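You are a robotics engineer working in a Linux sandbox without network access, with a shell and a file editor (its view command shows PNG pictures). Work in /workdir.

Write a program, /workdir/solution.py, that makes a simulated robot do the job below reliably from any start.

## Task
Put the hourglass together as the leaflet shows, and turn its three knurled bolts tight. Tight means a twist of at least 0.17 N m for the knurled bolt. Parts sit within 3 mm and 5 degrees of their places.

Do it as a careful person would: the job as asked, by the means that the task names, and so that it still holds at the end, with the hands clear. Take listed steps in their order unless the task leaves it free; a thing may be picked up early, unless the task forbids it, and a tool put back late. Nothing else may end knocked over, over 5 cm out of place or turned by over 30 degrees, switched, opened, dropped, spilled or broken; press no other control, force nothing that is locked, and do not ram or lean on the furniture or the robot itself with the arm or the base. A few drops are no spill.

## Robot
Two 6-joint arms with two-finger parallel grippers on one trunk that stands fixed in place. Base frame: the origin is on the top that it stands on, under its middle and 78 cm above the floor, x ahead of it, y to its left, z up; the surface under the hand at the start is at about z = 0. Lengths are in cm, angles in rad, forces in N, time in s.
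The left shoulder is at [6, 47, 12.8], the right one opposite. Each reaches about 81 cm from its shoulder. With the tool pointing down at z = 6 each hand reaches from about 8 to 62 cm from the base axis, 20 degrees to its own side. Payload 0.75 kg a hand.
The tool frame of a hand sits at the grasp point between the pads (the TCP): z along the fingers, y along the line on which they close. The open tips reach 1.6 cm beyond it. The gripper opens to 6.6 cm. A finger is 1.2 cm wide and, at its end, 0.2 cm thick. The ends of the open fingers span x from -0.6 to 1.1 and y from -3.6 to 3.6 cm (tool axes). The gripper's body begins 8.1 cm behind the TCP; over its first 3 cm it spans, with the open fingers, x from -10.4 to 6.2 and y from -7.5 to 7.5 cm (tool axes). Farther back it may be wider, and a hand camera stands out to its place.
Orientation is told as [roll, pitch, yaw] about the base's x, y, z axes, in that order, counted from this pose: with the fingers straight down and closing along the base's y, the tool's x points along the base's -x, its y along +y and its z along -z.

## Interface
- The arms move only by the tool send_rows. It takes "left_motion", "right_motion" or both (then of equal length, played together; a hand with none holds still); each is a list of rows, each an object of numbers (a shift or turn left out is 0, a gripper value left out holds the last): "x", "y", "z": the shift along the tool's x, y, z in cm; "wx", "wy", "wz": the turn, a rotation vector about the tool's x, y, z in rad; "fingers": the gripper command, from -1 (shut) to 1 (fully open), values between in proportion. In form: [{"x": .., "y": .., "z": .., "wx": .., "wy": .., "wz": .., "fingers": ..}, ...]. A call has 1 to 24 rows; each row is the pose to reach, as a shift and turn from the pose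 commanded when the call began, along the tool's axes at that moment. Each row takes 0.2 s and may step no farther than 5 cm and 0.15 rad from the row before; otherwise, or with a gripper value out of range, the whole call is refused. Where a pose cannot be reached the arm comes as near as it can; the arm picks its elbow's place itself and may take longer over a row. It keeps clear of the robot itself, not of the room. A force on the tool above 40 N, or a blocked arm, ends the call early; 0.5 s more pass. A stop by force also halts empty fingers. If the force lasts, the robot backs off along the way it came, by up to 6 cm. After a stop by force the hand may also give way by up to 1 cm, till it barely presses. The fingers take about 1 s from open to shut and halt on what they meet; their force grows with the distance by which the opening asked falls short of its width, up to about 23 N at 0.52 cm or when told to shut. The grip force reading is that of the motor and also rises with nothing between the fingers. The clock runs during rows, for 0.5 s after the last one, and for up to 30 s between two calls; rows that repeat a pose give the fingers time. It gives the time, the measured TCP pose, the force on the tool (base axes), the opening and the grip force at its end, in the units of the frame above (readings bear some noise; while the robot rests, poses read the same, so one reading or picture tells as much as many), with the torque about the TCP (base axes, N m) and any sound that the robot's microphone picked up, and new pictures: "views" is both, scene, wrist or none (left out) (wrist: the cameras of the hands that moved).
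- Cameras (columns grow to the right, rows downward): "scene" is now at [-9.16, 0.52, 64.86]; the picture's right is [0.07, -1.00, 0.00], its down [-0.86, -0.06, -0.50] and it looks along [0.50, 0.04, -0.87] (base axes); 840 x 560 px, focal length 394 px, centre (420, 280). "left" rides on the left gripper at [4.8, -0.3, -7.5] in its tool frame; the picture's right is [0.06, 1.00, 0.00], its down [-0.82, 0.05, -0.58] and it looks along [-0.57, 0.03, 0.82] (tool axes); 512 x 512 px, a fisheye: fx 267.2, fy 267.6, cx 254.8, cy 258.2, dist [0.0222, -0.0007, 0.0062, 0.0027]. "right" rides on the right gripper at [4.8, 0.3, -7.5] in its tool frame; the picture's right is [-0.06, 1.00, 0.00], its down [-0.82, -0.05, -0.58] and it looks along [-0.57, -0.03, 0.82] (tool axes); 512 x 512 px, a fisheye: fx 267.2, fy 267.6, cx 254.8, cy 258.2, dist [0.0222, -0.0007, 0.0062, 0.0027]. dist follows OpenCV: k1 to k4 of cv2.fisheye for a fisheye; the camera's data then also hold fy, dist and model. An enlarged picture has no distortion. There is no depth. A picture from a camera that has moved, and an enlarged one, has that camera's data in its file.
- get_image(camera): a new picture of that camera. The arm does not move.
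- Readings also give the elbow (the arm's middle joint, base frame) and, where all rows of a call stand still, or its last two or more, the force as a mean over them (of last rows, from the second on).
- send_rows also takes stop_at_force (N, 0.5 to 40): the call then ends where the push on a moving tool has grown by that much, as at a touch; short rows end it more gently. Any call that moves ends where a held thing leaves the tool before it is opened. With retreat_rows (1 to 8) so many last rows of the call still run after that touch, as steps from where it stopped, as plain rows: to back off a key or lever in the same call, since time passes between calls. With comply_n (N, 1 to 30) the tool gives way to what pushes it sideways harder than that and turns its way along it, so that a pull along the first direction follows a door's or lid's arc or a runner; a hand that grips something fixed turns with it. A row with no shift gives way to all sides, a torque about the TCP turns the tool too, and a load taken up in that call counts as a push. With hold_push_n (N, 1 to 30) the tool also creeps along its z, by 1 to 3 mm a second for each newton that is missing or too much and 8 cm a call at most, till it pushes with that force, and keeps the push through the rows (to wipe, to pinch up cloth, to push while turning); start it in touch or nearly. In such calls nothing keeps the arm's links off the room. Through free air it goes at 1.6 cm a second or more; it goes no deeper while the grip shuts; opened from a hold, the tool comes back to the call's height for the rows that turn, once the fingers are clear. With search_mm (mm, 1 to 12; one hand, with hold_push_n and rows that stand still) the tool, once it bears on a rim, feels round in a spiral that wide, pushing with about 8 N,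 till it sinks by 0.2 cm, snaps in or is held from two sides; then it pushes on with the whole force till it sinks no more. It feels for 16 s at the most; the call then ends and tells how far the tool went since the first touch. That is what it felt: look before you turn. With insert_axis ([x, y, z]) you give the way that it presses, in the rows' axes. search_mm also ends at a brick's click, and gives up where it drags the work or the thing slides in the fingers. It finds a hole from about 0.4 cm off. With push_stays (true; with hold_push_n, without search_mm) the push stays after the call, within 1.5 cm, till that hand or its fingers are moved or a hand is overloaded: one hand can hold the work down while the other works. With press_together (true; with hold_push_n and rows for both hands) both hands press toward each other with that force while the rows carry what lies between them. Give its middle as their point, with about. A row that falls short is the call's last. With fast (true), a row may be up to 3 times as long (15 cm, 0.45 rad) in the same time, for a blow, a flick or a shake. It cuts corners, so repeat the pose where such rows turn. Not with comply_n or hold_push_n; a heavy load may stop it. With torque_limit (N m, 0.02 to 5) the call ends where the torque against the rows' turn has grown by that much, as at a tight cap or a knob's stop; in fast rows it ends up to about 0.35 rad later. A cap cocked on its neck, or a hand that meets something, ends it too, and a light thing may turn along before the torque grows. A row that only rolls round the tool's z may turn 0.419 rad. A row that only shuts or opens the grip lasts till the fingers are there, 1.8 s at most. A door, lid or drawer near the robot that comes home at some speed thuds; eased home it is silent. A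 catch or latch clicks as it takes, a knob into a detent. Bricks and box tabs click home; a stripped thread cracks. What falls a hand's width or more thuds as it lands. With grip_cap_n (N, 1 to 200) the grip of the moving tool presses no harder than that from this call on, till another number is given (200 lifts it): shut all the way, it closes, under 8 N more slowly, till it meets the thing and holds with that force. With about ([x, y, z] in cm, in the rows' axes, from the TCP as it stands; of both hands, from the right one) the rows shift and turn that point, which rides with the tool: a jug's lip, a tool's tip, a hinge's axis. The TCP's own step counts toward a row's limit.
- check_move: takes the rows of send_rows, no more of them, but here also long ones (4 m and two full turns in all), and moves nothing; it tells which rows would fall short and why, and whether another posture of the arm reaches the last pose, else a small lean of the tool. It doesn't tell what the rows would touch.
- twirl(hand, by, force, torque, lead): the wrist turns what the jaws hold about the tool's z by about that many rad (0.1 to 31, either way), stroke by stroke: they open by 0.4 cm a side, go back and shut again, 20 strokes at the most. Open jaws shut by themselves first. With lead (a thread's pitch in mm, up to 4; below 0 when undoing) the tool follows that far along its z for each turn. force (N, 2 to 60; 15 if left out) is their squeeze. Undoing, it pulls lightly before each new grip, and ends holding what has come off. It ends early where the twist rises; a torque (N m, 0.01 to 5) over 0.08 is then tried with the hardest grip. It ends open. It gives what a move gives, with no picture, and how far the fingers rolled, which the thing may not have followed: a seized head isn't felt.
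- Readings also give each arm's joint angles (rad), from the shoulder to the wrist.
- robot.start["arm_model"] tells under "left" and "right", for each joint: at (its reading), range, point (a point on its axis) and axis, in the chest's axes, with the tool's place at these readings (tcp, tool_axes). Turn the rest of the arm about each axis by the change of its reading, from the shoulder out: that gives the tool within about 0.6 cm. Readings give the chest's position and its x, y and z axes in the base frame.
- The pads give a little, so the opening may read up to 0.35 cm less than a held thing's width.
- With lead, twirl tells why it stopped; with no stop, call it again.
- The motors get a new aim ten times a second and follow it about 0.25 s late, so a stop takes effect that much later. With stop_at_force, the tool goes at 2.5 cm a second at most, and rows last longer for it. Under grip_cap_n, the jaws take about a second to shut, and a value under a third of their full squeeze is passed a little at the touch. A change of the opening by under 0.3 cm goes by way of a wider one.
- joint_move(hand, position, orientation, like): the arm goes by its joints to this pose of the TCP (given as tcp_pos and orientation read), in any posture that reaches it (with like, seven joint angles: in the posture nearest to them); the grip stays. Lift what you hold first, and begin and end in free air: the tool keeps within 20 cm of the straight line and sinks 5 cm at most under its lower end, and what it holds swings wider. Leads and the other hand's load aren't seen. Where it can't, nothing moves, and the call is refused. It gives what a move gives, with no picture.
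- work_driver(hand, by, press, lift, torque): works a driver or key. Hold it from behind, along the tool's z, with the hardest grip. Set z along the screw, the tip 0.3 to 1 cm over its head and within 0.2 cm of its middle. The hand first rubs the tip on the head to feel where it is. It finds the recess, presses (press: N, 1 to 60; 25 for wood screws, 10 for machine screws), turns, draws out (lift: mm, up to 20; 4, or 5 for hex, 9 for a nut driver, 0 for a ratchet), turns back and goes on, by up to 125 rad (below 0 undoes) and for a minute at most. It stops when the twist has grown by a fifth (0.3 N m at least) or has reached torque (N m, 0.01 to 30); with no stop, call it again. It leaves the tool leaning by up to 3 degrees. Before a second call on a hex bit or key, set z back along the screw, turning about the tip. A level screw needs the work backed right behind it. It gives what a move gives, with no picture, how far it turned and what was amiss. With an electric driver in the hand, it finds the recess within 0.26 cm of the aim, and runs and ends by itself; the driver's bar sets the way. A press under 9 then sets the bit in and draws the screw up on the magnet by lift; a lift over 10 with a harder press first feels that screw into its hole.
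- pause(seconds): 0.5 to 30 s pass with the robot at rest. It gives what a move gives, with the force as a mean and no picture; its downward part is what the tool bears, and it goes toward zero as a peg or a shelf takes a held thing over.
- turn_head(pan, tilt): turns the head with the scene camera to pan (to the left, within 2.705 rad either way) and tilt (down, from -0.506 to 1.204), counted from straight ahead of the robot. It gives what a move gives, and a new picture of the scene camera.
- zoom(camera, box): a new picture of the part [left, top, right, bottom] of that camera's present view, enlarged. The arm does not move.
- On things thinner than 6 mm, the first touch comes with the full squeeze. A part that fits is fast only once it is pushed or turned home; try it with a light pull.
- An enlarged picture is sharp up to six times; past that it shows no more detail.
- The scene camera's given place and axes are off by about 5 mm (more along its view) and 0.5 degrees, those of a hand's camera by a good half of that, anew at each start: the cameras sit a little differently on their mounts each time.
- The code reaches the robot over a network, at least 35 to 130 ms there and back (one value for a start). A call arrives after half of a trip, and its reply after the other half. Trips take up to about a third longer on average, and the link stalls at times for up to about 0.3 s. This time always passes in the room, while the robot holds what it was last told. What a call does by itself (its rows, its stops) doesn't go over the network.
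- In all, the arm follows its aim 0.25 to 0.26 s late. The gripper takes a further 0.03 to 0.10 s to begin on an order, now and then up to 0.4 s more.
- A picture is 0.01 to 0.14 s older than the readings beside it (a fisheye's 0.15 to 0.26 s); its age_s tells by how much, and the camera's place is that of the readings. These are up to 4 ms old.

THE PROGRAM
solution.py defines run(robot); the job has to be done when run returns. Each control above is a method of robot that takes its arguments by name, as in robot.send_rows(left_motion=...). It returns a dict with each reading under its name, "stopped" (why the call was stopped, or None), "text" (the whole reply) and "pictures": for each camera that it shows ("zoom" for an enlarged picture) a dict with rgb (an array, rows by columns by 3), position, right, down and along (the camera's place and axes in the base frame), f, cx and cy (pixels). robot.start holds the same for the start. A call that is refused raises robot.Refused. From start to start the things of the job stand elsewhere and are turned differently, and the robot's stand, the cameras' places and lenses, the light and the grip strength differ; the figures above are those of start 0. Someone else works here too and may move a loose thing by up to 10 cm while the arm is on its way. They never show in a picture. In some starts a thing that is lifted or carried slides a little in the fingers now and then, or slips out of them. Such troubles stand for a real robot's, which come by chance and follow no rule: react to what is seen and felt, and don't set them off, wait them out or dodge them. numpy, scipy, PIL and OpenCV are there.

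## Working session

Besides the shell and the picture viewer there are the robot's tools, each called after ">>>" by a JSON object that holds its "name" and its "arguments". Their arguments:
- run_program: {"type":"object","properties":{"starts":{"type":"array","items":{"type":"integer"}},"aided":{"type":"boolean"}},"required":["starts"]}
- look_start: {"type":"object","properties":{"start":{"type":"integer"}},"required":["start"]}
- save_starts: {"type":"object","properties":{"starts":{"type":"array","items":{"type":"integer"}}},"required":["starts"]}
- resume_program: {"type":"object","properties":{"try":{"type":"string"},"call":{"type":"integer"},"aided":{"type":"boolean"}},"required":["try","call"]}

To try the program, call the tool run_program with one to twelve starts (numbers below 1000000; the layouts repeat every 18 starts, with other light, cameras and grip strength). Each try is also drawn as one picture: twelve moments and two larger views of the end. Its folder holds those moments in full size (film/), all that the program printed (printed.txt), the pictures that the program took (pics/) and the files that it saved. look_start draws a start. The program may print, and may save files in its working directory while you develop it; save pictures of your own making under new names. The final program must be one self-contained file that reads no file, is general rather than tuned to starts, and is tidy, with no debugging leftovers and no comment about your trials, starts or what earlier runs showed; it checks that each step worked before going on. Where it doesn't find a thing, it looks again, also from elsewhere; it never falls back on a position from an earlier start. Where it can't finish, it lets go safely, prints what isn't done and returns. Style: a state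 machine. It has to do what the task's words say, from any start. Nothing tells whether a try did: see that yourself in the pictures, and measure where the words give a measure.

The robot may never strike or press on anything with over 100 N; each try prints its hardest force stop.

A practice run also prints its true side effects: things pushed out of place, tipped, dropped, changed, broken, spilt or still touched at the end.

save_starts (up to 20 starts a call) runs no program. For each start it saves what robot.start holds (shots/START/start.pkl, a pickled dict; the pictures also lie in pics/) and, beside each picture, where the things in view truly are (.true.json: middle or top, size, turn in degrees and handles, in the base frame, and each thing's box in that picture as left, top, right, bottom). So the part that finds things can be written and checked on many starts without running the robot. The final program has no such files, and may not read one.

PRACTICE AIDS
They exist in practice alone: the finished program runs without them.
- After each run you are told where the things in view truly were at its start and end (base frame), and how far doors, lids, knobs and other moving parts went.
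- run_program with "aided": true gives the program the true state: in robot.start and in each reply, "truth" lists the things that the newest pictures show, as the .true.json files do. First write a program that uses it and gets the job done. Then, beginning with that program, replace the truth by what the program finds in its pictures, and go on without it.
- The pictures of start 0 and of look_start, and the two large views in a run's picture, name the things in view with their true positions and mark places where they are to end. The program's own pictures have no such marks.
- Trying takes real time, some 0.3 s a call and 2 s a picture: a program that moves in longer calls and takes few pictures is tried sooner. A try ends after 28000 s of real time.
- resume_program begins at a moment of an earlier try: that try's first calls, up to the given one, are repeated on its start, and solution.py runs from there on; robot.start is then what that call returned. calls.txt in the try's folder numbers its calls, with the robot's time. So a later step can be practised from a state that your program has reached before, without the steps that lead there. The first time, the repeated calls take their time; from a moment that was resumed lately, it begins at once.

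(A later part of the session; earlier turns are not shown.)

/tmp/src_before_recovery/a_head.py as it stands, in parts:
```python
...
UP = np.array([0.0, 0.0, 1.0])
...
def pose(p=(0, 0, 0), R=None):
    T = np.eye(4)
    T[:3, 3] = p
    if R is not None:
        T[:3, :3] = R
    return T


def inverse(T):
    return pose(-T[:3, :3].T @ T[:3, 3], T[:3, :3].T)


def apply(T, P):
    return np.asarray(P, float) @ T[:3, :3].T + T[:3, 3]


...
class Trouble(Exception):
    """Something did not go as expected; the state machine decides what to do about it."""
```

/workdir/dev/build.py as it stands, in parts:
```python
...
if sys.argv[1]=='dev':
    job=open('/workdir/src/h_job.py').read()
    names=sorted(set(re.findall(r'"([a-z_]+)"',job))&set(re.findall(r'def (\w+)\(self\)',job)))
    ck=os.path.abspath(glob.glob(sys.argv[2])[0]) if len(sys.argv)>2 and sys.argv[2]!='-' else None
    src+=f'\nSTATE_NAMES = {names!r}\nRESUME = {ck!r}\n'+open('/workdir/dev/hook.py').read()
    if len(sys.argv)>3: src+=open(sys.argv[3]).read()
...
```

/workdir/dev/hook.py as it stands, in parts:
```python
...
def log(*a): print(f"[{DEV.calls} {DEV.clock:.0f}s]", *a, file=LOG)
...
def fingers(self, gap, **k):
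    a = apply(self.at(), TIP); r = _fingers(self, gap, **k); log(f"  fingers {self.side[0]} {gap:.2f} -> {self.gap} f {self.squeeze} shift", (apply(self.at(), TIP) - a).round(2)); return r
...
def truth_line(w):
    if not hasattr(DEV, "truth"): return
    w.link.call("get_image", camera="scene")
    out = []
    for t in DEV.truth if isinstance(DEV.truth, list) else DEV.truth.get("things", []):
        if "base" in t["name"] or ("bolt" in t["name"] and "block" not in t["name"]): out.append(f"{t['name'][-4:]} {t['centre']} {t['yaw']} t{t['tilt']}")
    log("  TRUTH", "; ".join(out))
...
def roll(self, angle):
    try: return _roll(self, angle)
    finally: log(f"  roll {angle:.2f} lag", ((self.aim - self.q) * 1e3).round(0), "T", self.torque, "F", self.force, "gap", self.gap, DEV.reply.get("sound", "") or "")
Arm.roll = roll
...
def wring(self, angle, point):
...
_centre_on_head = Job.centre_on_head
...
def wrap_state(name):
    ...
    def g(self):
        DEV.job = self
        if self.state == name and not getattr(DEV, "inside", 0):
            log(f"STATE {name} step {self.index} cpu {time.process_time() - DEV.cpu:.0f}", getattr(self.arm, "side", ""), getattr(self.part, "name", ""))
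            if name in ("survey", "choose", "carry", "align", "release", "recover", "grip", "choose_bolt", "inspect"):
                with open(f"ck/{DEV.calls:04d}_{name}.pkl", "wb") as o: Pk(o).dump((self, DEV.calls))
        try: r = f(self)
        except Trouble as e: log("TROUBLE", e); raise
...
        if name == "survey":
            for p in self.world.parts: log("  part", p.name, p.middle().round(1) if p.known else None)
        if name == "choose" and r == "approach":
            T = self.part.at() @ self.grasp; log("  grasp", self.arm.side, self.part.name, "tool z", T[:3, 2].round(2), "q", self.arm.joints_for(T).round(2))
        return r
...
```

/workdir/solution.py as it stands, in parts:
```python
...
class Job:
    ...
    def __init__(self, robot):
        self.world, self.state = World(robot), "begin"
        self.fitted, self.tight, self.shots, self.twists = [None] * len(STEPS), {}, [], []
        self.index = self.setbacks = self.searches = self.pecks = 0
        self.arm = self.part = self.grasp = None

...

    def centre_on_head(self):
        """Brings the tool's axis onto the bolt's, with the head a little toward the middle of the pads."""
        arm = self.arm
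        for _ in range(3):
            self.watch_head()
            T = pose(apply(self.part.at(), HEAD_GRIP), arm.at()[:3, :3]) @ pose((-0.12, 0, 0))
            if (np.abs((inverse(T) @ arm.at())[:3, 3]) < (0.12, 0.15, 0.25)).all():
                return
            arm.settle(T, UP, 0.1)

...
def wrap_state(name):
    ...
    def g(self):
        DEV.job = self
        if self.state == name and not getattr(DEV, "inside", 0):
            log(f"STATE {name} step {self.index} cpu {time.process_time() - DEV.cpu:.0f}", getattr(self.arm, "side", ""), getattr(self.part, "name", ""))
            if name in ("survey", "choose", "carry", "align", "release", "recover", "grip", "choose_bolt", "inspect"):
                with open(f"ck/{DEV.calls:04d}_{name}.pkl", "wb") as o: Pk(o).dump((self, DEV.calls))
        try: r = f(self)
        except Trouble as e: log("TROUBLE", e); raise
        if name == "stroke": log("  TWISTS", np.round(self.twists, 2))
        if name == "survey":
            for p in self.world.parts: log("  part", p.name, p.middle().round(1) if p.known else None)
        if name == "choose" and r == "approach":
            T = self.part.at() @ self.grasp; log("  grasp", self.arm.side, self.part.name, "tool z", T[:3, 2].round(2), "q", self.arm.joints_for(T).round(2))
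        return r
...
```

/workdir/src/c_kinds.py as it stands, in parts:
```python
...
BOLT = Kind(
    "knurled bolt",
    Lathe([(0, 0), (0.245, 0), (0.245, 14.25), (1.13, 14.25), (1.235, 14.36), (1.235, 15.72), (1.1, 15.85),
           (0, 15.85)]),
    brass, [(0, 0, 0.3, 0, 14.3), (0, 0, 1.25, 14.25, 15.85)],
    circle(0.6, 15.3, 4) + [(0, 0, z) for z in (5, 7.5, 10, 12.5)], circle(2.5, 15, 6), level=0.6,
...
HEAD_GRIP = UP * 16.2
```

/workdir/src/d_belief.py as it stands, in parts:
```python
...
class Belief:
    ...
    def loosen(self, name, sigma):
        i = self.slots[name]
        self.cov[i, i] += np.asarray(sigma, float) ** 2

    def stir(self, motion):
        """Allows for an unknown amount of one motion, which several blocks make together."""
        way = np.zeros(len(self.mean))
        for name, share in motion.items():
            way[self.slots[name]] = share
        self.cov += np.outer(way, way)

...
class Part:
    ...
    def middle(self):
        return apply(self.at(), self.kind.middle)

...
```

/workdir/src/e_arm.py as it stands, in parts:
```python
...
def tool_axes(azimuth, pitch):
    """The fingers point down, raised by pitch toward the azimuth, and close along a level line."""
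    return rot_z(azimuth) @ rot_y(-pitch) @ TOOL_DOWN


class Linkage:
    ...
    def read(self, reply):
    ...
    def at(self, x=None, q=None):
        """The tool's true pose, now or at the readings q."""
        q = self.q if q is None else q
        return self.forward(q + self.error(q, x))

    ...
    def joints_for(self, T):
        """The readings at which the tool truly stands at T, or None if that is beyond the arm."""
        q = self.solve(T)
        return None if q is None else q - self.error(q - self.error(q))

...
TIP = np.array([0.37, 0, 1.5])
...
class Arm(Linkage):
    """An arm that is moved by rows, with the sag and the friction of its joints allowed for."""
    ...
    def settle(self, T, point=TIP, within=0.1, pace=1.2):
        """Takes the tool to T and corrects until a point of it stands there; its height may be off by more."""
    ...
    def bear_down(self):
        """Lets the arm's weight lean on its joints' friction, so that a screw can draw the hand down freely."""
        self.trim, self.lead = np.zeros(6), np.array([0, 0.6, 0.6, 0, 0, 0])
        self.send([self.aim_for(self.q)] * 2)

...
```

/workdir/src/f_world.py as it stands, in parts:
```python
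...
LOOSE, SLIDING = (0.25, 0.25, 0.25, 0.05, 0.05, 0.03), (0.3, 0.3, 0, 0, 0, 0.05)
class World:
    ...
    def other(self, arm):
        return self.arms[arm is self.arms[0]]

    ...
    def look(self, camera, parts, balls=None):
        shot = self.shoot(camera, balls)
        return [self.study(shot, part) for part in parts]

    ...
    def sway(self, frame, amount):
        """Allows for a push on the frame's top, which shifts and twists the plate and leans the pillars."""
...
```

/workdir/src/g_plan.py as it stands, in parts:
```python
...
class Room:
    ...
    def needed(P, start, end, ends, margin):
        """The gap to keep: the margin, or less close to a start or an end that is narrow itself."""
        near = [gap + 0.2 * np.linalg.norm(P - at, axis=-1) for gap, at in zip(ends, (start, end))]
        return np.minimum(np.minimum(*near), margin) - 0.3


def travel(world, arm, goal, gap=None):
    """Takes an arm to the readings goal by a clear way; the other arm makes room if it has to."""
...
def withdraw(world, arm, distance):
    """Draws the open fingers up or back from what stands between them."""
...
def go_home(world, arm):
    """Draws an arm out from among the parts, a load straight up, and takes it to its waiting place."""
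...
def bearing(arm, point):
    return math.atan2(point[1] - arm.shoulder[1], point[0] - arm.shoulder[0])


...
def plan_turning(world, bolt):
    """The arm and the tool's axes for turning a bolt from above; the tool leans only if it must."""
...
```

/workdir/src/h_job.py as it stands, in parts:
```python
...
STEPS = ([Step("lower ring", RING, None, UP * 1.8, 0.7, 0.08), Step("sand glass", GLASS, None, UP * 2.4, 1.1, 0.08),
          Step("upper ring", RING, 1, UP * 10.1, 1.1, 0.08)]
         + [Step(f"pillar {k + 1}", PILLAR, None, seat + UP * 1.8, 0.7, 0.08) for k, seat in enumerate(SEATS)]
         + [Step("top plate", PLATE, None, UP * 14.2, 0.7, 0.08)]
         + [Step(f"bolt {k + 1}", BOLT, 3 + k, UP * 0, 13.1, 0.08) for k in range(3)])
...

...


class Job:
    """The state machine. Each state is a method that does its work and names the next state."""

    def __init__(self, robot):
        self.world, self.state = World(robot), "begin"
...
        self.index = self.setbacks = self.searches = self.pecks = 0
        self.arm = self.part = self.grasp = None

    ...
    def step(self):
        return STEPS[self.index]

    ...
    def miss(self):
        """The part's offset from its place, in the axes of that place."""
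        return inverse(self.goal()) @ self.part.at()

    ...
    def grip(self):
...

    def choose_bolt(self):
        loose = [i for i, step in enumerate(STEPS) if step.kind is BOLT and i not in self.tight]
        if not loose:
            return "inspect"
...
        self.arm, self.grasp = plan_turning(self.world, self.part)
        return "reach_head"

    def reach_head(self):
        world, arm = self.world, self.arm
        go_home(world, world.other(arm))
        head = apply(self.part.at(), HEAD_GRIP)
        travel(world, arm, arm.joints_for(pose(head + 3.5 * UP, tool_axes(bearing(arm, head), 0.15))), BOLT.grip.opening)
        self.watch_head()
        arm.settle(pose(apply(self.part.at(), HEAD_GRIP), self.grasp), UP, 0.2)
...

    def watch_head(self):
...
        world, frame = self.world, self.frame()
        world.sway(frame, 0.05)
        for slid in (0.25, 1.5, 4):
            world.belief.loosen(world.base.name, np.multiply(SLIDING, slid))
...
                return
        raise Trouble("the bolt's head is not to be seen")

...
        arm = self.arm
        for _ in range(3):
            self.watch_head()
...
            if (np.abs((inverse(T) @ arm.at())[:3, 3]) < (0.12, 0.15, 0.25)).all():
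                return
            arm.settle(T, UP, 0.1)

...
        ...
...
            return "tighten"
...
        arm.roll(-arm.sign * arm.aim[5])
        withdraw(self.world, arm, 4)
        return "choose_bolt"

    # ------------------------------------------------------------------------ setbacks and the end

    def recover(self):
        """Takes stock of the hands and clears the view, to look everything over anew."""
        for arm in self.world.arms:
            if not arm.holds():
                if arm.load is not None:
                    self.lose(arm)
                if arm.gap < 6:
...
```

```bash
cd /workdir
python3 - <<'E'
s=open('src/h_job.py').read()
a=s.index('# The bolts: how far'); b=s.index('class Job:')
s=s[:a]+'''# The bolts: how far they screw down, how far they surely turn freely, the wrist's roll either way, and
# the twists that tell a seated head, that are enough, and that are ample (N m, beyond the wrist's friction).
THREAD, FREE_TURN, SWING = 0.5, 33.0, 2.4
SEATED, ENOUGH, AMPLE = 0.085, 0.18, 0.26
MOST_SETBACKS, MOST_PECKS, MOST_STROKES = 7, 20, 24


'''+s[b:]
s=s.replace('''        self.fitted, self.tight, self.shots, self.twists = [None] * len(STEPS), {}, [], []
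''','''        self.fitted, self.turned, self.tight = [None] * len(STEPS), [0.0] * len(STEPS), {}
        self.shots, self.twists, self.drags, self.strokes = [], [], [], 0
''')
a=s.index('    def choose_bolt(self):'); b=s.index('    # ------------------------------------------------------------------------ setbacks and the end')
s=s[:a]+'''    def choose_bolt(self):
        loose = [i for i, step in enumerate(STEPS) if step.kind is BOLT and i not in self.tight]
        if not loose:
            return "inspect"
        self.index, self.part, self.strokes = loose[0], self.fitted[loose[0]], 0
        self.arm, self.grasp = plan_turning(self.world, self.part)
        return "reach_head"

    def reach_head(self):
        world, arm = self.world, self.arm
        go_home(world, world.other(arm))
        head = apply(self.part.at(), HEAD_GRIP)
        travel(world, arm, arm.joints_for(pose(head + 3.5 * UP, tool_axes(bearing(arm, head), 0.15))), BOLT.grip.opening)
        self.watch_head()
        arm.settle(pose(apply(self.part.at(), HEAD_GRIP), self.grasp), UP, 0.2)
        self.twists, self.drags = [], []
        return "spin"

    def watch_head(self):
        """Finds the bolt's head and the work under it, which may have slid on the table."""
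        world, frame = self.world, self.frame()
        world.sway(frame, 0.05)
        for slid in (0.25, 1.5, 4):
            world.belief.loosen(world.base.name, np.multiply(SLIDING, slid))
            if any(world.look(self.arm.camera, [frame[-1], world.base, self.part, *frame[:-1]])[:3:2]):
                return
        raise Trouble("the bolt's head is not to be seen")

    def centre_on_head(self, point):
        """Brings this point of the tool onto the bolt's axis."""
        arm = self.arm
        for _ in range(3):
            self.watch_head()
            T = pose(apply(self.part.at(), HEAD_GRIP), arm.at()[:3, :3]) @ pose(-point)
            if (np.abs((inverse(T) @ arm.at())[:3, 3]) < (0.12, 0.15, 0.25)).all():
                return
            arm.settle(T, UP, 0.1)

    def take_head(self, roll, point):
        """Rolls the wrist back and grips the head anew. Gives the twist that the wrist's friction takes."""
        arm, self.strokes = self.arm, self.strokes + 1
        if self.strokes > MOST_STROKES:
            raise Trouble("the bolt does not get tight")
        arm.roll(-roll - arm.sign * arm.aim[5])
        self.drags.append(abs(arm.torque[2]))
        self.centre_on_head(point)
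        arm.fingers(0.0)
        if abs(arm.gap - BOLT.grip.width) > 0.3:
            raise Trouble("the fingers did not close on the bolt's head")
        arm.bear_down()
        return np.median(self.drags)

    def leave_head(self, turned_along):
        """Opens the fingers. The bolt has sunk, and the base may have turned with it by about this angle."""
        self.arm.fingers(BOLT.grip.width + 1.2)
        base, belief = self.world.base, self.world.belief
        seat = apply(inverse(base.at()), self.part.middle())
        belief.loosen(self.part.name, [0, 0, 0.07, 0, 0, 0])
        belief.stir({base.name: turned_along * np.r_[np.cross(seat, UP), UP]})

    def spin(self):
        """One long stroke while the bolt runs free; it goes by smaller steps toward the seat."""
        arm, friction = self.arm, self.take_head(SWING, np.array([0.12, 0, 0]))
        left, twists = 2 * SWING, [0.0, 0.0]
        while left > 0.01 and min(twists[-2:]) < SEATED and twists[-1] < 1.6 * SEATED:
            angle = min(left, SWING if self.turned[self.index] + SWING < FREE_TURN else 0.3)
            arm.roll(angle)
            twists.append(arm.torque[2] - friction)
            left, self.turned[self.index] = left - angle, self.turned[self.index] + angle
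        seated = twists[-1] > SEATED
        self.leave_head(0.08 * seated)
        self.twists = []
        return "tighten" if seated else "spin"

    def tighten(self):
        """One short stroke by small steps, with the head in the middle of the pads, until they slip on it."""
        point = TIP * (0.85, 0, 0)
        arm, friction, twists = self.arm, self.take_head(0.5, point), []
        while len(twists) < 6 and max(twists, default=0) < AMPLE:
            arm.wring(0.125, point)
            twists.append(arm.torque[2] - friction)
        self.leave_head(0.12)
        self.twists.append(max(twists))
        return "spin" if max(twists) < SEATED else "judge"

    def judge(self):
        """A bolt is tight when it has held against two strokes with enough twist and its head is down."""
        arm, twists = self.arm, self.twists
        self.watch_head()
        held = len(twists) > 1 and min(twists[-2:]) > 0.75 * ENOUGH and max(twists[-3:]) > ENOUGH
        if not (held or twists[-1] > AMPLE) or self.miss()[2, 3] > -THREAD / 2:
            return "tighten"
        self.tight[self.index], self.setbacks = max(twists[-3:]), 0
        arm.roll(-arm.sign * arm.aim[5])
        withdraw(self.world, arm, 4)
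        return "choose_bolt"

'''+s[b:]
open('src/h_job.py','w').write(s)
h=open('dev/hook.py').read()
h=h.replace('''def centre_on_head(self):
    _centre_on_head(self);''','''def centre_on_head(self, point):
    _centre_on_head(self, point);''')
h=h.replace('''        if name == "stroke": log("  TWISTS", np.round(self.twists, 2))
''','''        if name == "tighten": log("  TWISTS", np.round(self.twists, 2), "drag %.3f" % np.median(self.drags), "turned %.1f" % self.turned[self.index])
        if name in ("tighten", "reach_head") or (name == "spin" and r == "tighten"): truth_line(self.world)
''')
h=h.replace('''out.append(f"{t['name'][-4:]} {t['centre']} {t['yaw']} t{t['tilt']}")''','''out.append(f"{t['name'][-4:]} {t['centre']} {t['yaw']} t{t['tilt']}")''')
h=h.replace('''_centre_on_head = Job''','''_wring = Arm.wring
def wring(self, angle, point):
    try: return _wring(self, angle, point)
    finally: log(f"  wring T {self.torque[2]:.2f} lag", ((self.aim - self.q) * 1e3).round(0), "F", self.force, "gap", self.gap)
Arm.wring = wring
_centre_on_head = Job''')
open('dev/hook.py','w').write(h)
E
grep -E "STATE|TROUBLE|PRINT|CALL|part " runs/021_start5/log.txt | cut -c1-150 | head -60
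```

```text
[0 0s] STATE begin step 0 cpu 0  
[2 4s] STATE find_base step 0 cpu 0  
[5 5s] STATE tour step 0 cpu 0  
[32 68s] STATE survey step 0 cpu 2  
[32 68s]   part base 1 [26.1 -3.2  1.2]
[32 68s]   part top plate 1 [ 46.7 -18.7   0.6]
[32 68s]   part pillar 1 [35.3 22.   8.2]
[32 68s]   part pillar 2 [23.4 19.3  8.2]
[32 68s]   part pillar 3 [29.7 20.6  8.2]
[32 68s]   part knurled bolt 1 [ 26.7 -17.3   8.5]
[32 68s]   part knurled bolt 2 [ 15.  -19.3   8.5]
[32 68s]   part knurled bolt 3 [ 21.  -18.3   8.5]
[32 68s]   part sand glass 1 [26.3 12.   5.6]
[32 68s]   part cork ring 1 [11.3 32.7  0.8]
[32 68s]   part cork ring 2 [34.6 34.7  0.8]
[32 68s] STATE choose step 0 cpu 3  
[33 68s] STATE approach step 0 cpu 4 left pillar 2
[39 78s] STATE grip step 0 cpu 4 left pillar 2
[41 83s] STATE carry step 0 cpu 4 left pillar 2
[47 93s] STATE align step 0 cpu 5 left pillar 2
[50 95s] STATE centre step 0 cpu 5 left pillar 2
[59 103s] STATE enter step 0 cpu 6 left pillar 2
[64 108s] STATE insert step 0 cpu 6 left pillar 2
[67 110s] STATE release step 0 cpu 6 left pillar 2
[71 116s] STATE accept step 0 cpu 7 left pillar 2
[71 116s] STATE choose step 0 cpu 7 left pillar 2
[72 116s] STATE approach step 1 cpu 8 right knurled bolt 2
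[79 128s] STATE grip step 1 cpu 8 right knurled bolt 2
[81 132s] STATE carry step 1 cpu 8 right knurled bolt 2
[87 143s] STATE align step 1 cpu 9 right knurled bolt 2
[94 151s] STATE centre step 1 cpu 10 right knurled bolt 2
[100 158s] STATE enter step 1 cpu 11 right knurled bolt 2
[104 161s] STATE insert step 1 cpu 12 right knurled bolt 2
[113 180s] STATE release step 1 cpu 12 right knurled bolt 2
[117 185s] STATE accept step 1 cpu 13 right knurled bolt 2
[117 185s] STATE choose step 1 cpu 13 right knurled bolt 2
[222 322s] TROUBLE the bolt's head is not to be seen
[227 327s] TROUBLE the bolt's head is not to be seen
```

```bash
cd /workdir; ls; wc -l src/*.py dev/*.py
```

```text
dev
pics
runs
shots
solution.py
src
start0
   110 src/a_head.py
   163 src/b_shapes.py
   229 src/c_fit.py
    73 src/c_kinds.py
   128 src/d_belief.py
   278 src/e_arm.py
   271 src/f_world.py
   248 src/g_plan.py
   498 src/h_job.py
    11 dev/build.py
    25 dev/draw.py
     5 dev/dv.py
    32 dev/e1.py
    45 dev/e2.py
    27 dev/e3.py
    23 dev/e4.py
   140 dev/hook.py
    13 dev/mont.py
     4 dev/ov.py
    17 dev/rect.py
    42 dev/t_plan.py
    12 dev/x_cmd.py
    23 dev/x_fric.py
    16 dev/x_inch.py
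    19 dev/x_jump.py
    18 dev/x_noise.py
    48 dev/x_noplate.py
    77 dev/x_tight.py
    39 dev/x_turn.py
    27 dev/xkin.py
    79 dev/xlib.py
  2740 total
```

```bash
cd /workdir; cat src/h_job.py
```

```text
# ---------------------------------------------------------------------------- the job

# One step of the leaflet: the kind of part, the step whose part guides it (None: the base), its place
# on that part, how deep it goes in, and how far off centre it may be when it does.
Step = namedtuple("Step", "name kind on place depth slack")
STEPS = ([Step("lower ring", RING, None, UP * 1.8, 0.7, 0.08), Step("sand glass", GLASS, None, UP * 2.4, 1.1, 0.08),
          Step("upper ring", RING, 1, UP * 10.1, 1.1, 0.08)]
         + [Step(f"pillar {k + 1}", PILLAR, None, seat + UP * 1.8, 0.7, 0.08) for k, seat in enumerate(SEATS)]
         + [Step("top plate", PLATE, None, UP * 14.2, 0.7, 0.08)]
         + [Step(f"bolt {k + 1}", BOLT, 3 + k, UP * 0, 13.1, 0.08) for k in range(3)])
HOVER = 2.0

# Where the hand cameras look from (turn, elevation, distance, roll), and for each new search the
# head's pan and how far from the base the hands look.
VIEWS = ((0, 0.95, 41, 0), (0.7, 0.8, 42, 0), (0, 1.15, 33, 0.9), (0, 1.15, 33, -0.9), (-0.7, 0.8, 42, 0),
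         (0, 0.65, 46, 0))
SEARCHES = ((0.0, (0, 0, 0)), (0.35, (-4, 14, 0)), (-0.35, (8, -10, 0)), (0.0, (14, 10, 0)))

# The bolts: how far they screw down, how far they surely turn freely, the wrist's roll either way, and
# the twists that tell a seated head, that are enough, and that are ample (N m, beyond the wrist's friction).
THREAD, FREE_TURN, SWING = 0.5, 33.0, 2.4
SEATED, ENOUGH, AMPLE = 0.085, 0.18, 0.26
MOST_SETBACKS, MOST_PECKS, MOST_STROKES = 7, 20, 24


class Job:
    """The state machine. Each state is a method that does its work and names the next state."""

    def __init__(self, robot):
        self.world, self.state = World(robot), "begin"
        self.fitted, self.turned, self.tight = [None] * len(STEPS), [0.0] * len(STEPS), {}
        self.shots, self.twists, self.drags, self.strokes = [], [], [], 0
        self.index = self.setbacks = self.searches = self.pecks = 0
        self.arm = self.part = self.grasp = None

    def run(self):
        while self.state:
            try:
                self.state = getattr(self, self.state)()
            except (Trouble, np.linalg.LinAlgError) as trouble:
                print(f"setback at the {self.step.name}: {trouble}")
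                self.setbacks += 1
                self.state = ("recover" if self.setbacks < MOST_SETBACKS else
                              "give_up" if self.setbacks < MOST_SETBACKS + 3 else "report")

    # ------------------------------------------------------------------------ the step at hand

    @property
    def step(self):
        return STEPS[self.index]

    def support(self):
        return self.world.base if self.step.on is None else self.fitted[self.step.on]

    def goal(self):
        return self.support().at() @ pose(self.step.place)

    def rises(self):
        return 0, self.step.depth / 2, self.step.depth + HOVER

    def miss(self):
        """The part's offset from its place, in the axes of that place."""
        return inverse(self.goal()) @ self.part.at()

    def in_place(self):
        miss, kind = self.miss(), self.part.kind
        askew = 0 if kind.turned else abs(wrap(heading(miss), THIRD))
        return (norm(apply(miss, kind.middle)[:2]) < 0.3 and max(lean(miss), askew) < 0.07
                and -0.3 - THREAD * (kind is BOLT) < miss[2, 3] < 0.3)

    def upright(self):
        """The part's turn about its axis, with the lean taken out and its holes over the pillars."""
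        R = self.miss()[:3, :3]
        R = turn_onto(R[:, 2], UP) @ R
        return R if self.part.kind.turned else rot_z(-wrap(heading(R), THIRD)) @ R

    def tool_for(self, height):
        """The tool pose that holds the part upright, so high over its place."""
        return self.goal() @ pose(UP * height, self.upright()) @ inverse(self.part.at()) @ self.arm.at()

    def foot(self):
        """The held part's lower end, in the tool's frame."""
        return (inverse(self.arm.at()) @ self.part.at())[:3, 3]

    def height(self):
        """How high the part stands over the mouth of its place."""
        return self.miss()[2, 3] - self.step.depth

    def off_centre(self):
        """How far the part is from the middle of its place, as a share of the step's slack."""
        miss = self.miss()
        askew = 0 if self.part.kind.turned else wrap(heading(miss), THIRD) * SEAT_RADIUS / 2
        return math.hypot(norm(miss[:2, 3]), askew) / self.step.slack

    def frame(self):
        """The pillars and the plate, as far as they are in place."""
        return [p for p in self.fitted if p is not None and p.kind in (PILLAR, PLATE)]

    def watch(self, close=False, push=0.0):
        """Both hands look at the part and at what stands round its place; close up, at a bolt's tip alone.

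        push is how far the hand may have moved the top of the work. Tells whether both were seen.
        """
        world, part = self.world, self.part
        if self.arm.load is part:
            world.belief.loosen(part.name, [0.02, 0.02, 0.02, 0.004, 0.004, 0.003])
        high = part.kind in (PLATE, BOLT)
        marks = [world.base] + (self.frame() if high else [self.support()] * (self.step.on is not None))
        world.belief.loosen(world.base.name, np.multiply(SLIDING, push))
        world.sway(marks[1:] if part.kind is BOLT else [], 0.02 + push)
        for mark in marks[1:]:
            lean_by = 0.002 + push / 12 * (part.kind is not BOLT)
            world.belief.loosen(mark.name, [0, 0, 0, lean_by, lean_by, 0] if mark.kind is not PLATE else np.zeros(6))
        balls = np.vstack([p.balls() for p in marks + [part]])
        mouth = apply(self.goal(), UP * self.step.depth)
        balls = balls[balls[:, 2] > mouth[2] - 6] if high else balls[balls[:, 2] < mouth[2] + 5]
        if close and part.kind is BOLT:
            marks, balls = [marks[-1], self.support()], np.array([[*mouth, 2]])
        seen = np.array([world.look(arm.camera, marks + [part], balls) for arm in (self.arm, world.other(self.arm))], bool)
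        return seen[:, -1].any() and seen[:, :-1].any()

    def watch_surely(self, **options):
        if not (self.watch(**options) or self.watch(push=0.3)):
            raise Trouble(f"the {self.part.kind.name} or its place is not to be seen")

    def glance(self):
        """Checks in the scene camera that the loose parts still stand where they stood."""
        shot = self.world.shoot(self.world.scene)
        for part in self.world.parts:
            if part.known and part.parent is None and part.showing > 0.6:
                if self.world.showing(shot, part, 1.0) < 0.15:
                    raise Trouble(f"a {part.kind.name} has been moved")

    # ------------------------------------------------------------------------ finding the parts

    def begin(self):
        for arm in self.world.arms:
            arm.jump(arm.home)
        return "find_base"

    def find_base(self):
        world, base = self.world, self.world.base
        world.turn_head(SEARCHES[self.searches % len(SEARCHES)][0], 1.05)
        self.shots = [world.shoot(world.scene)]
        if not (base.known and world.study(world.shoot(world.scene, base.balls()), base)):
            self.searches += not world.find_base(self.shots)
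            if not base.known:
                raise Trouble("the base is not to be seen")
        world.map_clutter(self.shots[0].view)
        return "tour"

    def tour(self):
        """Each free hand looks from several sides; the base tells how its arm and camera truly stand."""
        world, shots = self.world, []
        centre = world.base.middle() + SEARCHES[self.searches % len(SEARCHES)][1]
        for arm in (arm for arm in world.arms if arm.load is None):
            seen = []
            for view in VIEWS:
                q = facing(arm, centre, *view)
                if arm.leeway(q) > 0.06 and Room(world, arm).gap(q) > 4:
                    arm.swing(q, 6.6)
                    shot = world.shoot(arm.camera)
                    seen += [shot] * (world.study(shot, world.base) is not False)
            arm.swing(arm.home)
            arm.calibrated |= len(seen) > 1
            if not arm.calibrated:
                raise Trouble(f"the {arm.side} camera does not find the base")
            shots.append(seen)
        self.shots += [shot for pair in itertools.zip_longest(*shots) for shot in pair if shot]
        return "survey"

    def survey(self):
        """Checks the parts that are known against the new pictures and searches for the others."""
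        world = self.world
        for part in world.parts[1:]:
            if part.known and part.parent not in world.arms:
                shown, missed = world.confirm(part, self.shots)
                part.known = shown > 0 or missed < 3 if part in self.fitted else shown >= max(missed, 2)
        self.fitted = [part if part is not None and part.known else None for part in self.fitted]
        for kind, parts in itertools.groupby(world.parts[1:], lambda p: p.kind):
            world.locate([part for part in parts if not part.known], self.shots)
        for part in world.parts:
            part.showing = world.showing(self.shots[0], part, 0.0) if part.known else 0.0
        world.map_clutter(self.shots[0].view)
        self.shots = []
        return "choose"

    # ------------------------------------------------------------------------ fitting a part

    def choose(self):
        world = self.world
        if None not in self.fitted:
            return "choose_bolt"
        if self.arm is not None and self.arm.load is not None:
            return "carry" if self.setbacks < 4 else "set_down"
        self.index = self.fitted.index(None)
        loose = [p for p in world.parts if p.kind is self.step.kind and p.known and p not in self.fitted]
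        for self.part in loose:
            if self.in_place():
                return "accept"
        if not loose:
            self.searches += 1
            raise Trouble(f"no {self.step.kind.name} is to be seen")
        self.glance()
        self.part, self.arm, self.grasp = plan_grasp(world, loose, self.goal(), self.rises(), self.setbacks)
        return "approach"

    def approach(self):
        world, arm, part = self.world, self.arm, self.part
        hover = hover_over(part, self.grasp)
        travel(world, arm, arm.joints_for(shifted(part.at() @ self.grasp, UP * hover)), part.kind.grip.opening)
        for rise, within in ((hover - 1.8, 0.25), (0, 0.2), (0, 0.12)):
            if not world.look(arm.camera, [part])[0]:
                raise Trouble(f"the {part.kind.name} is not where it was")
            arm.settle(shifted(part.at() @ self.grasp, UP * rise), within=within)
        return "grip"

    def grip(self):
        world, arm, part, grip = self.world, self.arm, self.part, self.part.kind.grip
        arm.fingers(0.0)
        if abs(arm.gap - grip.width) > 0.6:
            raise Trouble(f"the fingers did not close on the {part.kind.name}")
        part.put(part.at(), [0.12, 0.12, 0.1, 0.03, 0.03, 0.01 if part.kind.turned else 0.04], LOOSE, arm, grip.point)
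        arm.load = part
        arm.glide(shifted(arm.at(), UP * (grip.rise + 0.3)), self.foot(), pace=0.8)
        return "carry"

    def carry(self):
        world, arm, part = self.world, self.arm, self.part
        if not world.look(arm.camera, [part])[0]:
            world.belief.loosen(part.name, [0.5, 0.5, 0.8, 0.2, 0.2, 0.1])
            if not world.look(arm.camera, [part])[0]:
                raise Trouble(f"the {part.kind.name} is not to be seen in the hand")
        self.glance()
        cost, T = best_spin(Room(world, arm), part.kind, self.goal(), inverse(part.at()) @ arm.at(), self.rises(),
                            -0.3, self.setbacks)
        if cost == math.inf:
            raise Trouble(f"no way to hold the {part.kind.name} at its place")
        travel(world, arm, arm.joints_for(shifted(T, UP * self.rises()[-1])))
        post_watcher(world, arm, self.goal()[:3, 3] + np.outer(self.step.depth + np.array([0.2, 1.5]), UP))
        self.watch_surely()
        return "align"

    def align(self):
        """Stands the part upright, a little above its place."""
        for _ in range(3):
            self.arm.settle(self.tool_for(self.step.depth + 1.1), self.foot(), 0.2, pace=0.7)
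            self.watch_surely()
            if lean(self.miss()) < 0.045 and self.off_centre() < 5:
                break
        self.pecks = 0
        return "centre"

    def centre(self):
        """Inches down to just above the mouth, until the part is seen to be over its middle."""
        seen = False
        for _ in range(14):
            if not (self.off_centre() < 1 and 0 < self.height() < 0.35):
                self.arm.inch(self.tool_for(self.step.depth + max(self.height() - 0.4, 0.2)), self.foot())
                seen = False
            elif seen:
                break
            else:
                self.watch_surely(close=True)
                seen = True
        return "enter"

    def enter(self):
        """Lowers the part by small steps, so that it barely presses if it meets the rim."""
        stalls = 0
        for _ in range(8):
            before = self.height()
            if before > 0.05 and self.off_centre() > 2:
                self.arm.inch(self.tool_for(self.step.depth + before), self.foot())
                continue
            self.arm.inch(self.tool_for(self.step.depth + before - 0.25), self.foot())
            stalls += 0.1 > self.height() > before - 0.05
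            if self.height() < -0.35 or stalls == 2:
                break
        self.watch_surely(close=True, push=0.05)
        return "insert" if self.height() < -0.27 else "peck"

    def peck(self):
        """Lifts the part off the rim for another try."""
        self.pecks += 1
        if self.pecks > MOST_PECKS:
            raise Trouble(f"the {self.part.kind.name} does not go in")
        if self.height() < -0.8 or lean(self.miss()) > 0.05:
            self.arm.glide(self.tool_for(self.step.depth + 0.9), self.foot(), pace=0.6)
        for _ in range(5):
            if self.height() < 0.1:
                self.arm.inch(shifted(self.arm.at(), 0.3 * UP), self.foot())
        self.watch_surely(close=True, push=0.05)
        return "centre"

    def insert(self):
        arm, depth = self.arm, self.step.depth
        for height in np.linspace(depth - 1.5, 0, 5) if depth > 3 else (0,):
            arm.glide(self.tool_for(height), self.foot(), pace=0.5, free=height > 0)
            for _ in range(3):
                if self.miss()[2, 3] > height + (0.4 if height else 0.05):
                    arm.inch(shifted(arm.at(), -0.2 * UP), self.foot())
            if self.miss()[2, 3] > height + 0.6:
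                break
        self.watch(push=0.2 if depth > 3 else 0.05)
        return "release" if self.miss()[2, 3] < (0.6 if depth > 3 else 0.28) else "peck"

    def release(self):
        world, arm, part = self.world, self.arm, self.part
        T, arm.load = part.at(), None
        arm.fingers(part.kind.grip.width + 1.2)
        part.put(self.goal() @ pose(R=self.upright()), [0.06, 0.06, 0.15, 0.02, 0.02, 0.01], LOOSE, self.support())
        withdraw(world, arm, hover_over(part, inverse(T) @ arm.at()))
        self.watch_surely(push=0.2 if part.kind is BOLT else 0.05)
        if not self.in_place():
            raise Trouble(f"the {part.kind.name} does not sit in its place")
        return "accept"

    def accept(self):
        """From now on the part is held by its place."""
        kind = self.part.kind
        tilt = 0.004 if kind is PILLAR else 0.002
        freedom = (0.15, 0.15, 0, 0, 0, 0.03) if kind is PLATE else (0, 0, 0.2 * (kind is BOLT), 0.015, 0.015, 0)
        self.part.put(self.goal() @ pose(R=self.upright()), [0.03, 0.03, 0.04, tilt, tilt, 0.01], freedom, self.support())
        self.fitted[self.index], self.setbacks, self.searches = self.part, 0, 0
        return "choose"

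    # ------------------------------------------------------------------------ tightening the bolts

    def choose_bolt(self):
        loose = [i for i, step in enumerate(STEPS) if step.kind is BOLT and i not in self.tight]
        if not loose:
            return "inspect"
        self.index, self.part, self.strokes = loose[0], self.fitted[loose[0]], 0
        self.arm, self.grasp = plan_turning(self.world, self.part)
        return "reach_head"

    def reach_head(self):
        world, arm = self.world, self.arm
        go_home(world, world.other(arm))
        head = apply(self.part.at(), HEAD_GRIP)
        travel(world, arm, arm.joints_for(pose(head + 3.5 * UP, tool_axes(bearing(arm, head), 0.15))), BOLT.grip.opening)
        self.watch_head()
        arm.settle(pose(apply(self.part.at(), HEAD_GRIP), self.grasp), UP, 0.2)
        self.twists, self.drags = [], []
        return "spin"

    def watch_head(self):
        """Finds the bolt's head and the work under it, which may have slid on the table."""
        world, frame = self.world, self.frame()
        world.sway(frame, 0.05)
        for slid in (0.25, 1.5, 4):
            world.belief.loosen(world.base.name, np.multiply(SLIDING, slid))
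            if any(world.look(self.arm.camera, [frame[-1], world.base, self.part, *frame[:-1]])[:3:2]):
                return
        raise Trouble("the bolt's head is not to be seen")

    def centre_on_head(self, point):
        """Brings this point of the tool onto the bolt's axis."""
        arm = self.arm
        for _ in range(3):
            self.watch_head()
            T = pose(apply(self.part.at(), HEAD_GRIP), arm.at()[:3, :3]) @ pose(-point)
            if (np.abs((inverse(T) @ arm.at())[:3, 3]) < (0.12, 0.15, 0.25)).all():
                return
            arm.settle(T, UP, 0.1)

    def take_head(self, roll, point):
        """Rolls the wrist back and grips the head anew. Gives the twist that the wrist's friction takes."""
        arm, self.strokes = self.arm, self.strokes + 1
        if self.strokes > MOST_STROKES:
            raise Trouble("the bolt does not get tight")
        arm.roll(-roll - arm.sign * arm.aim[5])
        self.drags.append(abs(arm.torque[2]))
        self.centre_on_head(point)
        arm.fingers(0.0)
        if abs(arm.gap - BOLT.grip.width) > 0.3:
            raise Trouble("the fingers did not close on the bolt's head")
        arm.bear_down()
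        return np.median(self.drags)

    def leave_head(self, turned_along):
        """Opens the fingers. The bolt has sunk, and the base may have turned with it by about this angle."""
        self.arm.fingers(BOLT.grip.width + 1.2)
        base, belief = self.world.base, self.world.belief
        seat = apply(inverse(base.at()), self.part.middle())
        belief.loosen(self.part.name, [0, 0, 0.07, 0, 0, 0])
        belief.stir({base.name: turned_along * np.r_[np.cross(seat, UP), UP]})

    def spin(self):
        """One long stroke while the bolt runs free; it goes by smaller steps toward the seat."""
        arm, friction = self.arm, self.take_head(SWING, np.array([0.12, 0, 0]))
        left, twists = 2 * SWING, [0.0, 0.0]
        while left > 0.01 and min(twists[-2:]) < SEATED and twists[-1] < 1.6 * SEATED:
            angle = min(left, SWING if self.turned[self.index] + SWING < FREE_TURN else 0.3)
            arm.roll(angle)
            twists.append(arm.torque[2] - friction)
            left, self.turned[self.index] = left - angle, self.turned[self.index] + angle
        seated = twists[-1] > SEATED
        self.leave_head(0.08 * seated)
        self.twists = []
        return "tighten" if seated else "spin"

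    def tighten(self):
        """One short stroke by small steps, with the head in the middle of the pads, until they slip on it."""
        point = TIP * (0.85, 0, 0)
        arm, friction, twists = self.arm, self.take_head(0.5, point), []
        while len(twists) < 6 and max(twists, default=0) < AMPLE:
            arm.wring(0.125, point)
            twists.append(arm.torque[2] - friction)
        self.leave_head(0.12)
        self.twists.append(max(twists))
        return "spin" if max(twists) < SEATED else "judge"

    def judge(self):
        """A bolt is tight when it has held against two strokes with enough twist and its head is down."""
        arm, twists = self.arm, self.twists
        self.watch_head()
        held = len(twists) > 1 and min(twists[-2:]) > 0.75 * ENOUGH and max(twists[-3:]) > ENOUGH
        if not (held or twists[-1] > AMPLE) or self.miss()[2, 3] > -THREAD / 2:
            return "tighten"
        self.tight[self.index], self.setbacks = max(twists[-3:]), 0
        arm.roll(-arm.sign * arm.aim[5])
        withdraw(self.world, arm, 4)
        return "choose_bolt"

    # ------------------------------------------------------------------------ setbacks and the end

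    def recover(self):
        """Takes stock of the hands and clears the view, to look everything over anew."""
        for arm in self.world.arms:
            if not arm.holds():
                if arm.load is not None:
                    self.lose(arm)
                if arm.gap < 6:
                    arm.fingers(self.part.kind.grip.opening)
        for arm in sorted(self.world.arms, key=lambda arm: arm is not self.arm):
            go_home(self.world, arm)
        return "find_base"

    def lose(self, arm):
        """A part has left the fingers. If it was over its place, it is looked for there first."""
        part, arm.load = arm.load, None
        near = norm(self.miss()[:2, 3]) < 2.5
        part.put(self.goal() @ pose(R=self.upright()), [0.3, 0.3, 0.3, 0.08, 0.08, 0.05], LOOSE, pivot=part.kind.middle)
        part.known, part.fallen = near, True

    def set_down(self):
        """Lays the held part on a free spot of the table."""
        world, arm, part = self.world, self.arm, self.part
        T = plan_rest(world, arm)
        travel(world, arm, arm.joints_for(shifted(T, 3 * UP)))
        arm.glide(T, pace=0.6, free=False)
        part.put(part.at(), LOOSE, LOOSE, pivot=part.kind.middle)
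        arm.load, part.fallen, part.showing = None, True, 0.0
        arm.fingers(part.kind.grip.opening)
        return "recover" if self.setbacks < MOST_SETBACKS else "give_up"

    def give_up(self):
        for arm in self.world.arms:
            if arm.holds():
                return "set_down"
            arm.load = None
            arm.fingers(max(arm.gap, 4.8))
            go_home(self.world, arm)
        return "report"

    def inspect(self):
        """With the hands clear, a last look at the whole work."""
        world = self.world
        for arm in sorted(world.arms, key=lambda arm: arm is not self.arm):
            go_home(world, arm)
        world.belief.loosen(world.base.name, np.multiply(SLIDING, 0.3))
        shots = [world.shoot(world.scene, np.vstack([part.balls() for part in world.parts]))]
        for arm in world.arms:
            post_watcher(world, world.other(arm), world.base.middle() + np.outer([7, 12], UP))
            shots.append(world.shoot(arm.camera))
            go_home(world, arm)
        for shot in shots:
            world.study(shot, world.base)
        for self.index, self.part in enumerate(self.fitted):
            shown, missed = world.confirm(self.part, shots)
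            if (shown == 0 and missed > 1) or not self.in_place():
                print(f"the last look does not show the {self.step.name} in its place")
        return "report"

    def report(self):
        undone = [f"the {step.name} is not in place" for step, part in zip(STEPS, self.fitted) if part is None]
        undone += [f"{step.name} is not tight" for i, step in enumerate(STEPS) if step.kind is BOLT and i not in self.tight]
        twists = ", ".join(f"{twist:.2f}" for twist in self.tight.values())
        print("not done: " + "; ".join(undone) if undone else f"done; the bolts took {twists} N m")
        return None


def run(robot):
    Job(robot).run()
```

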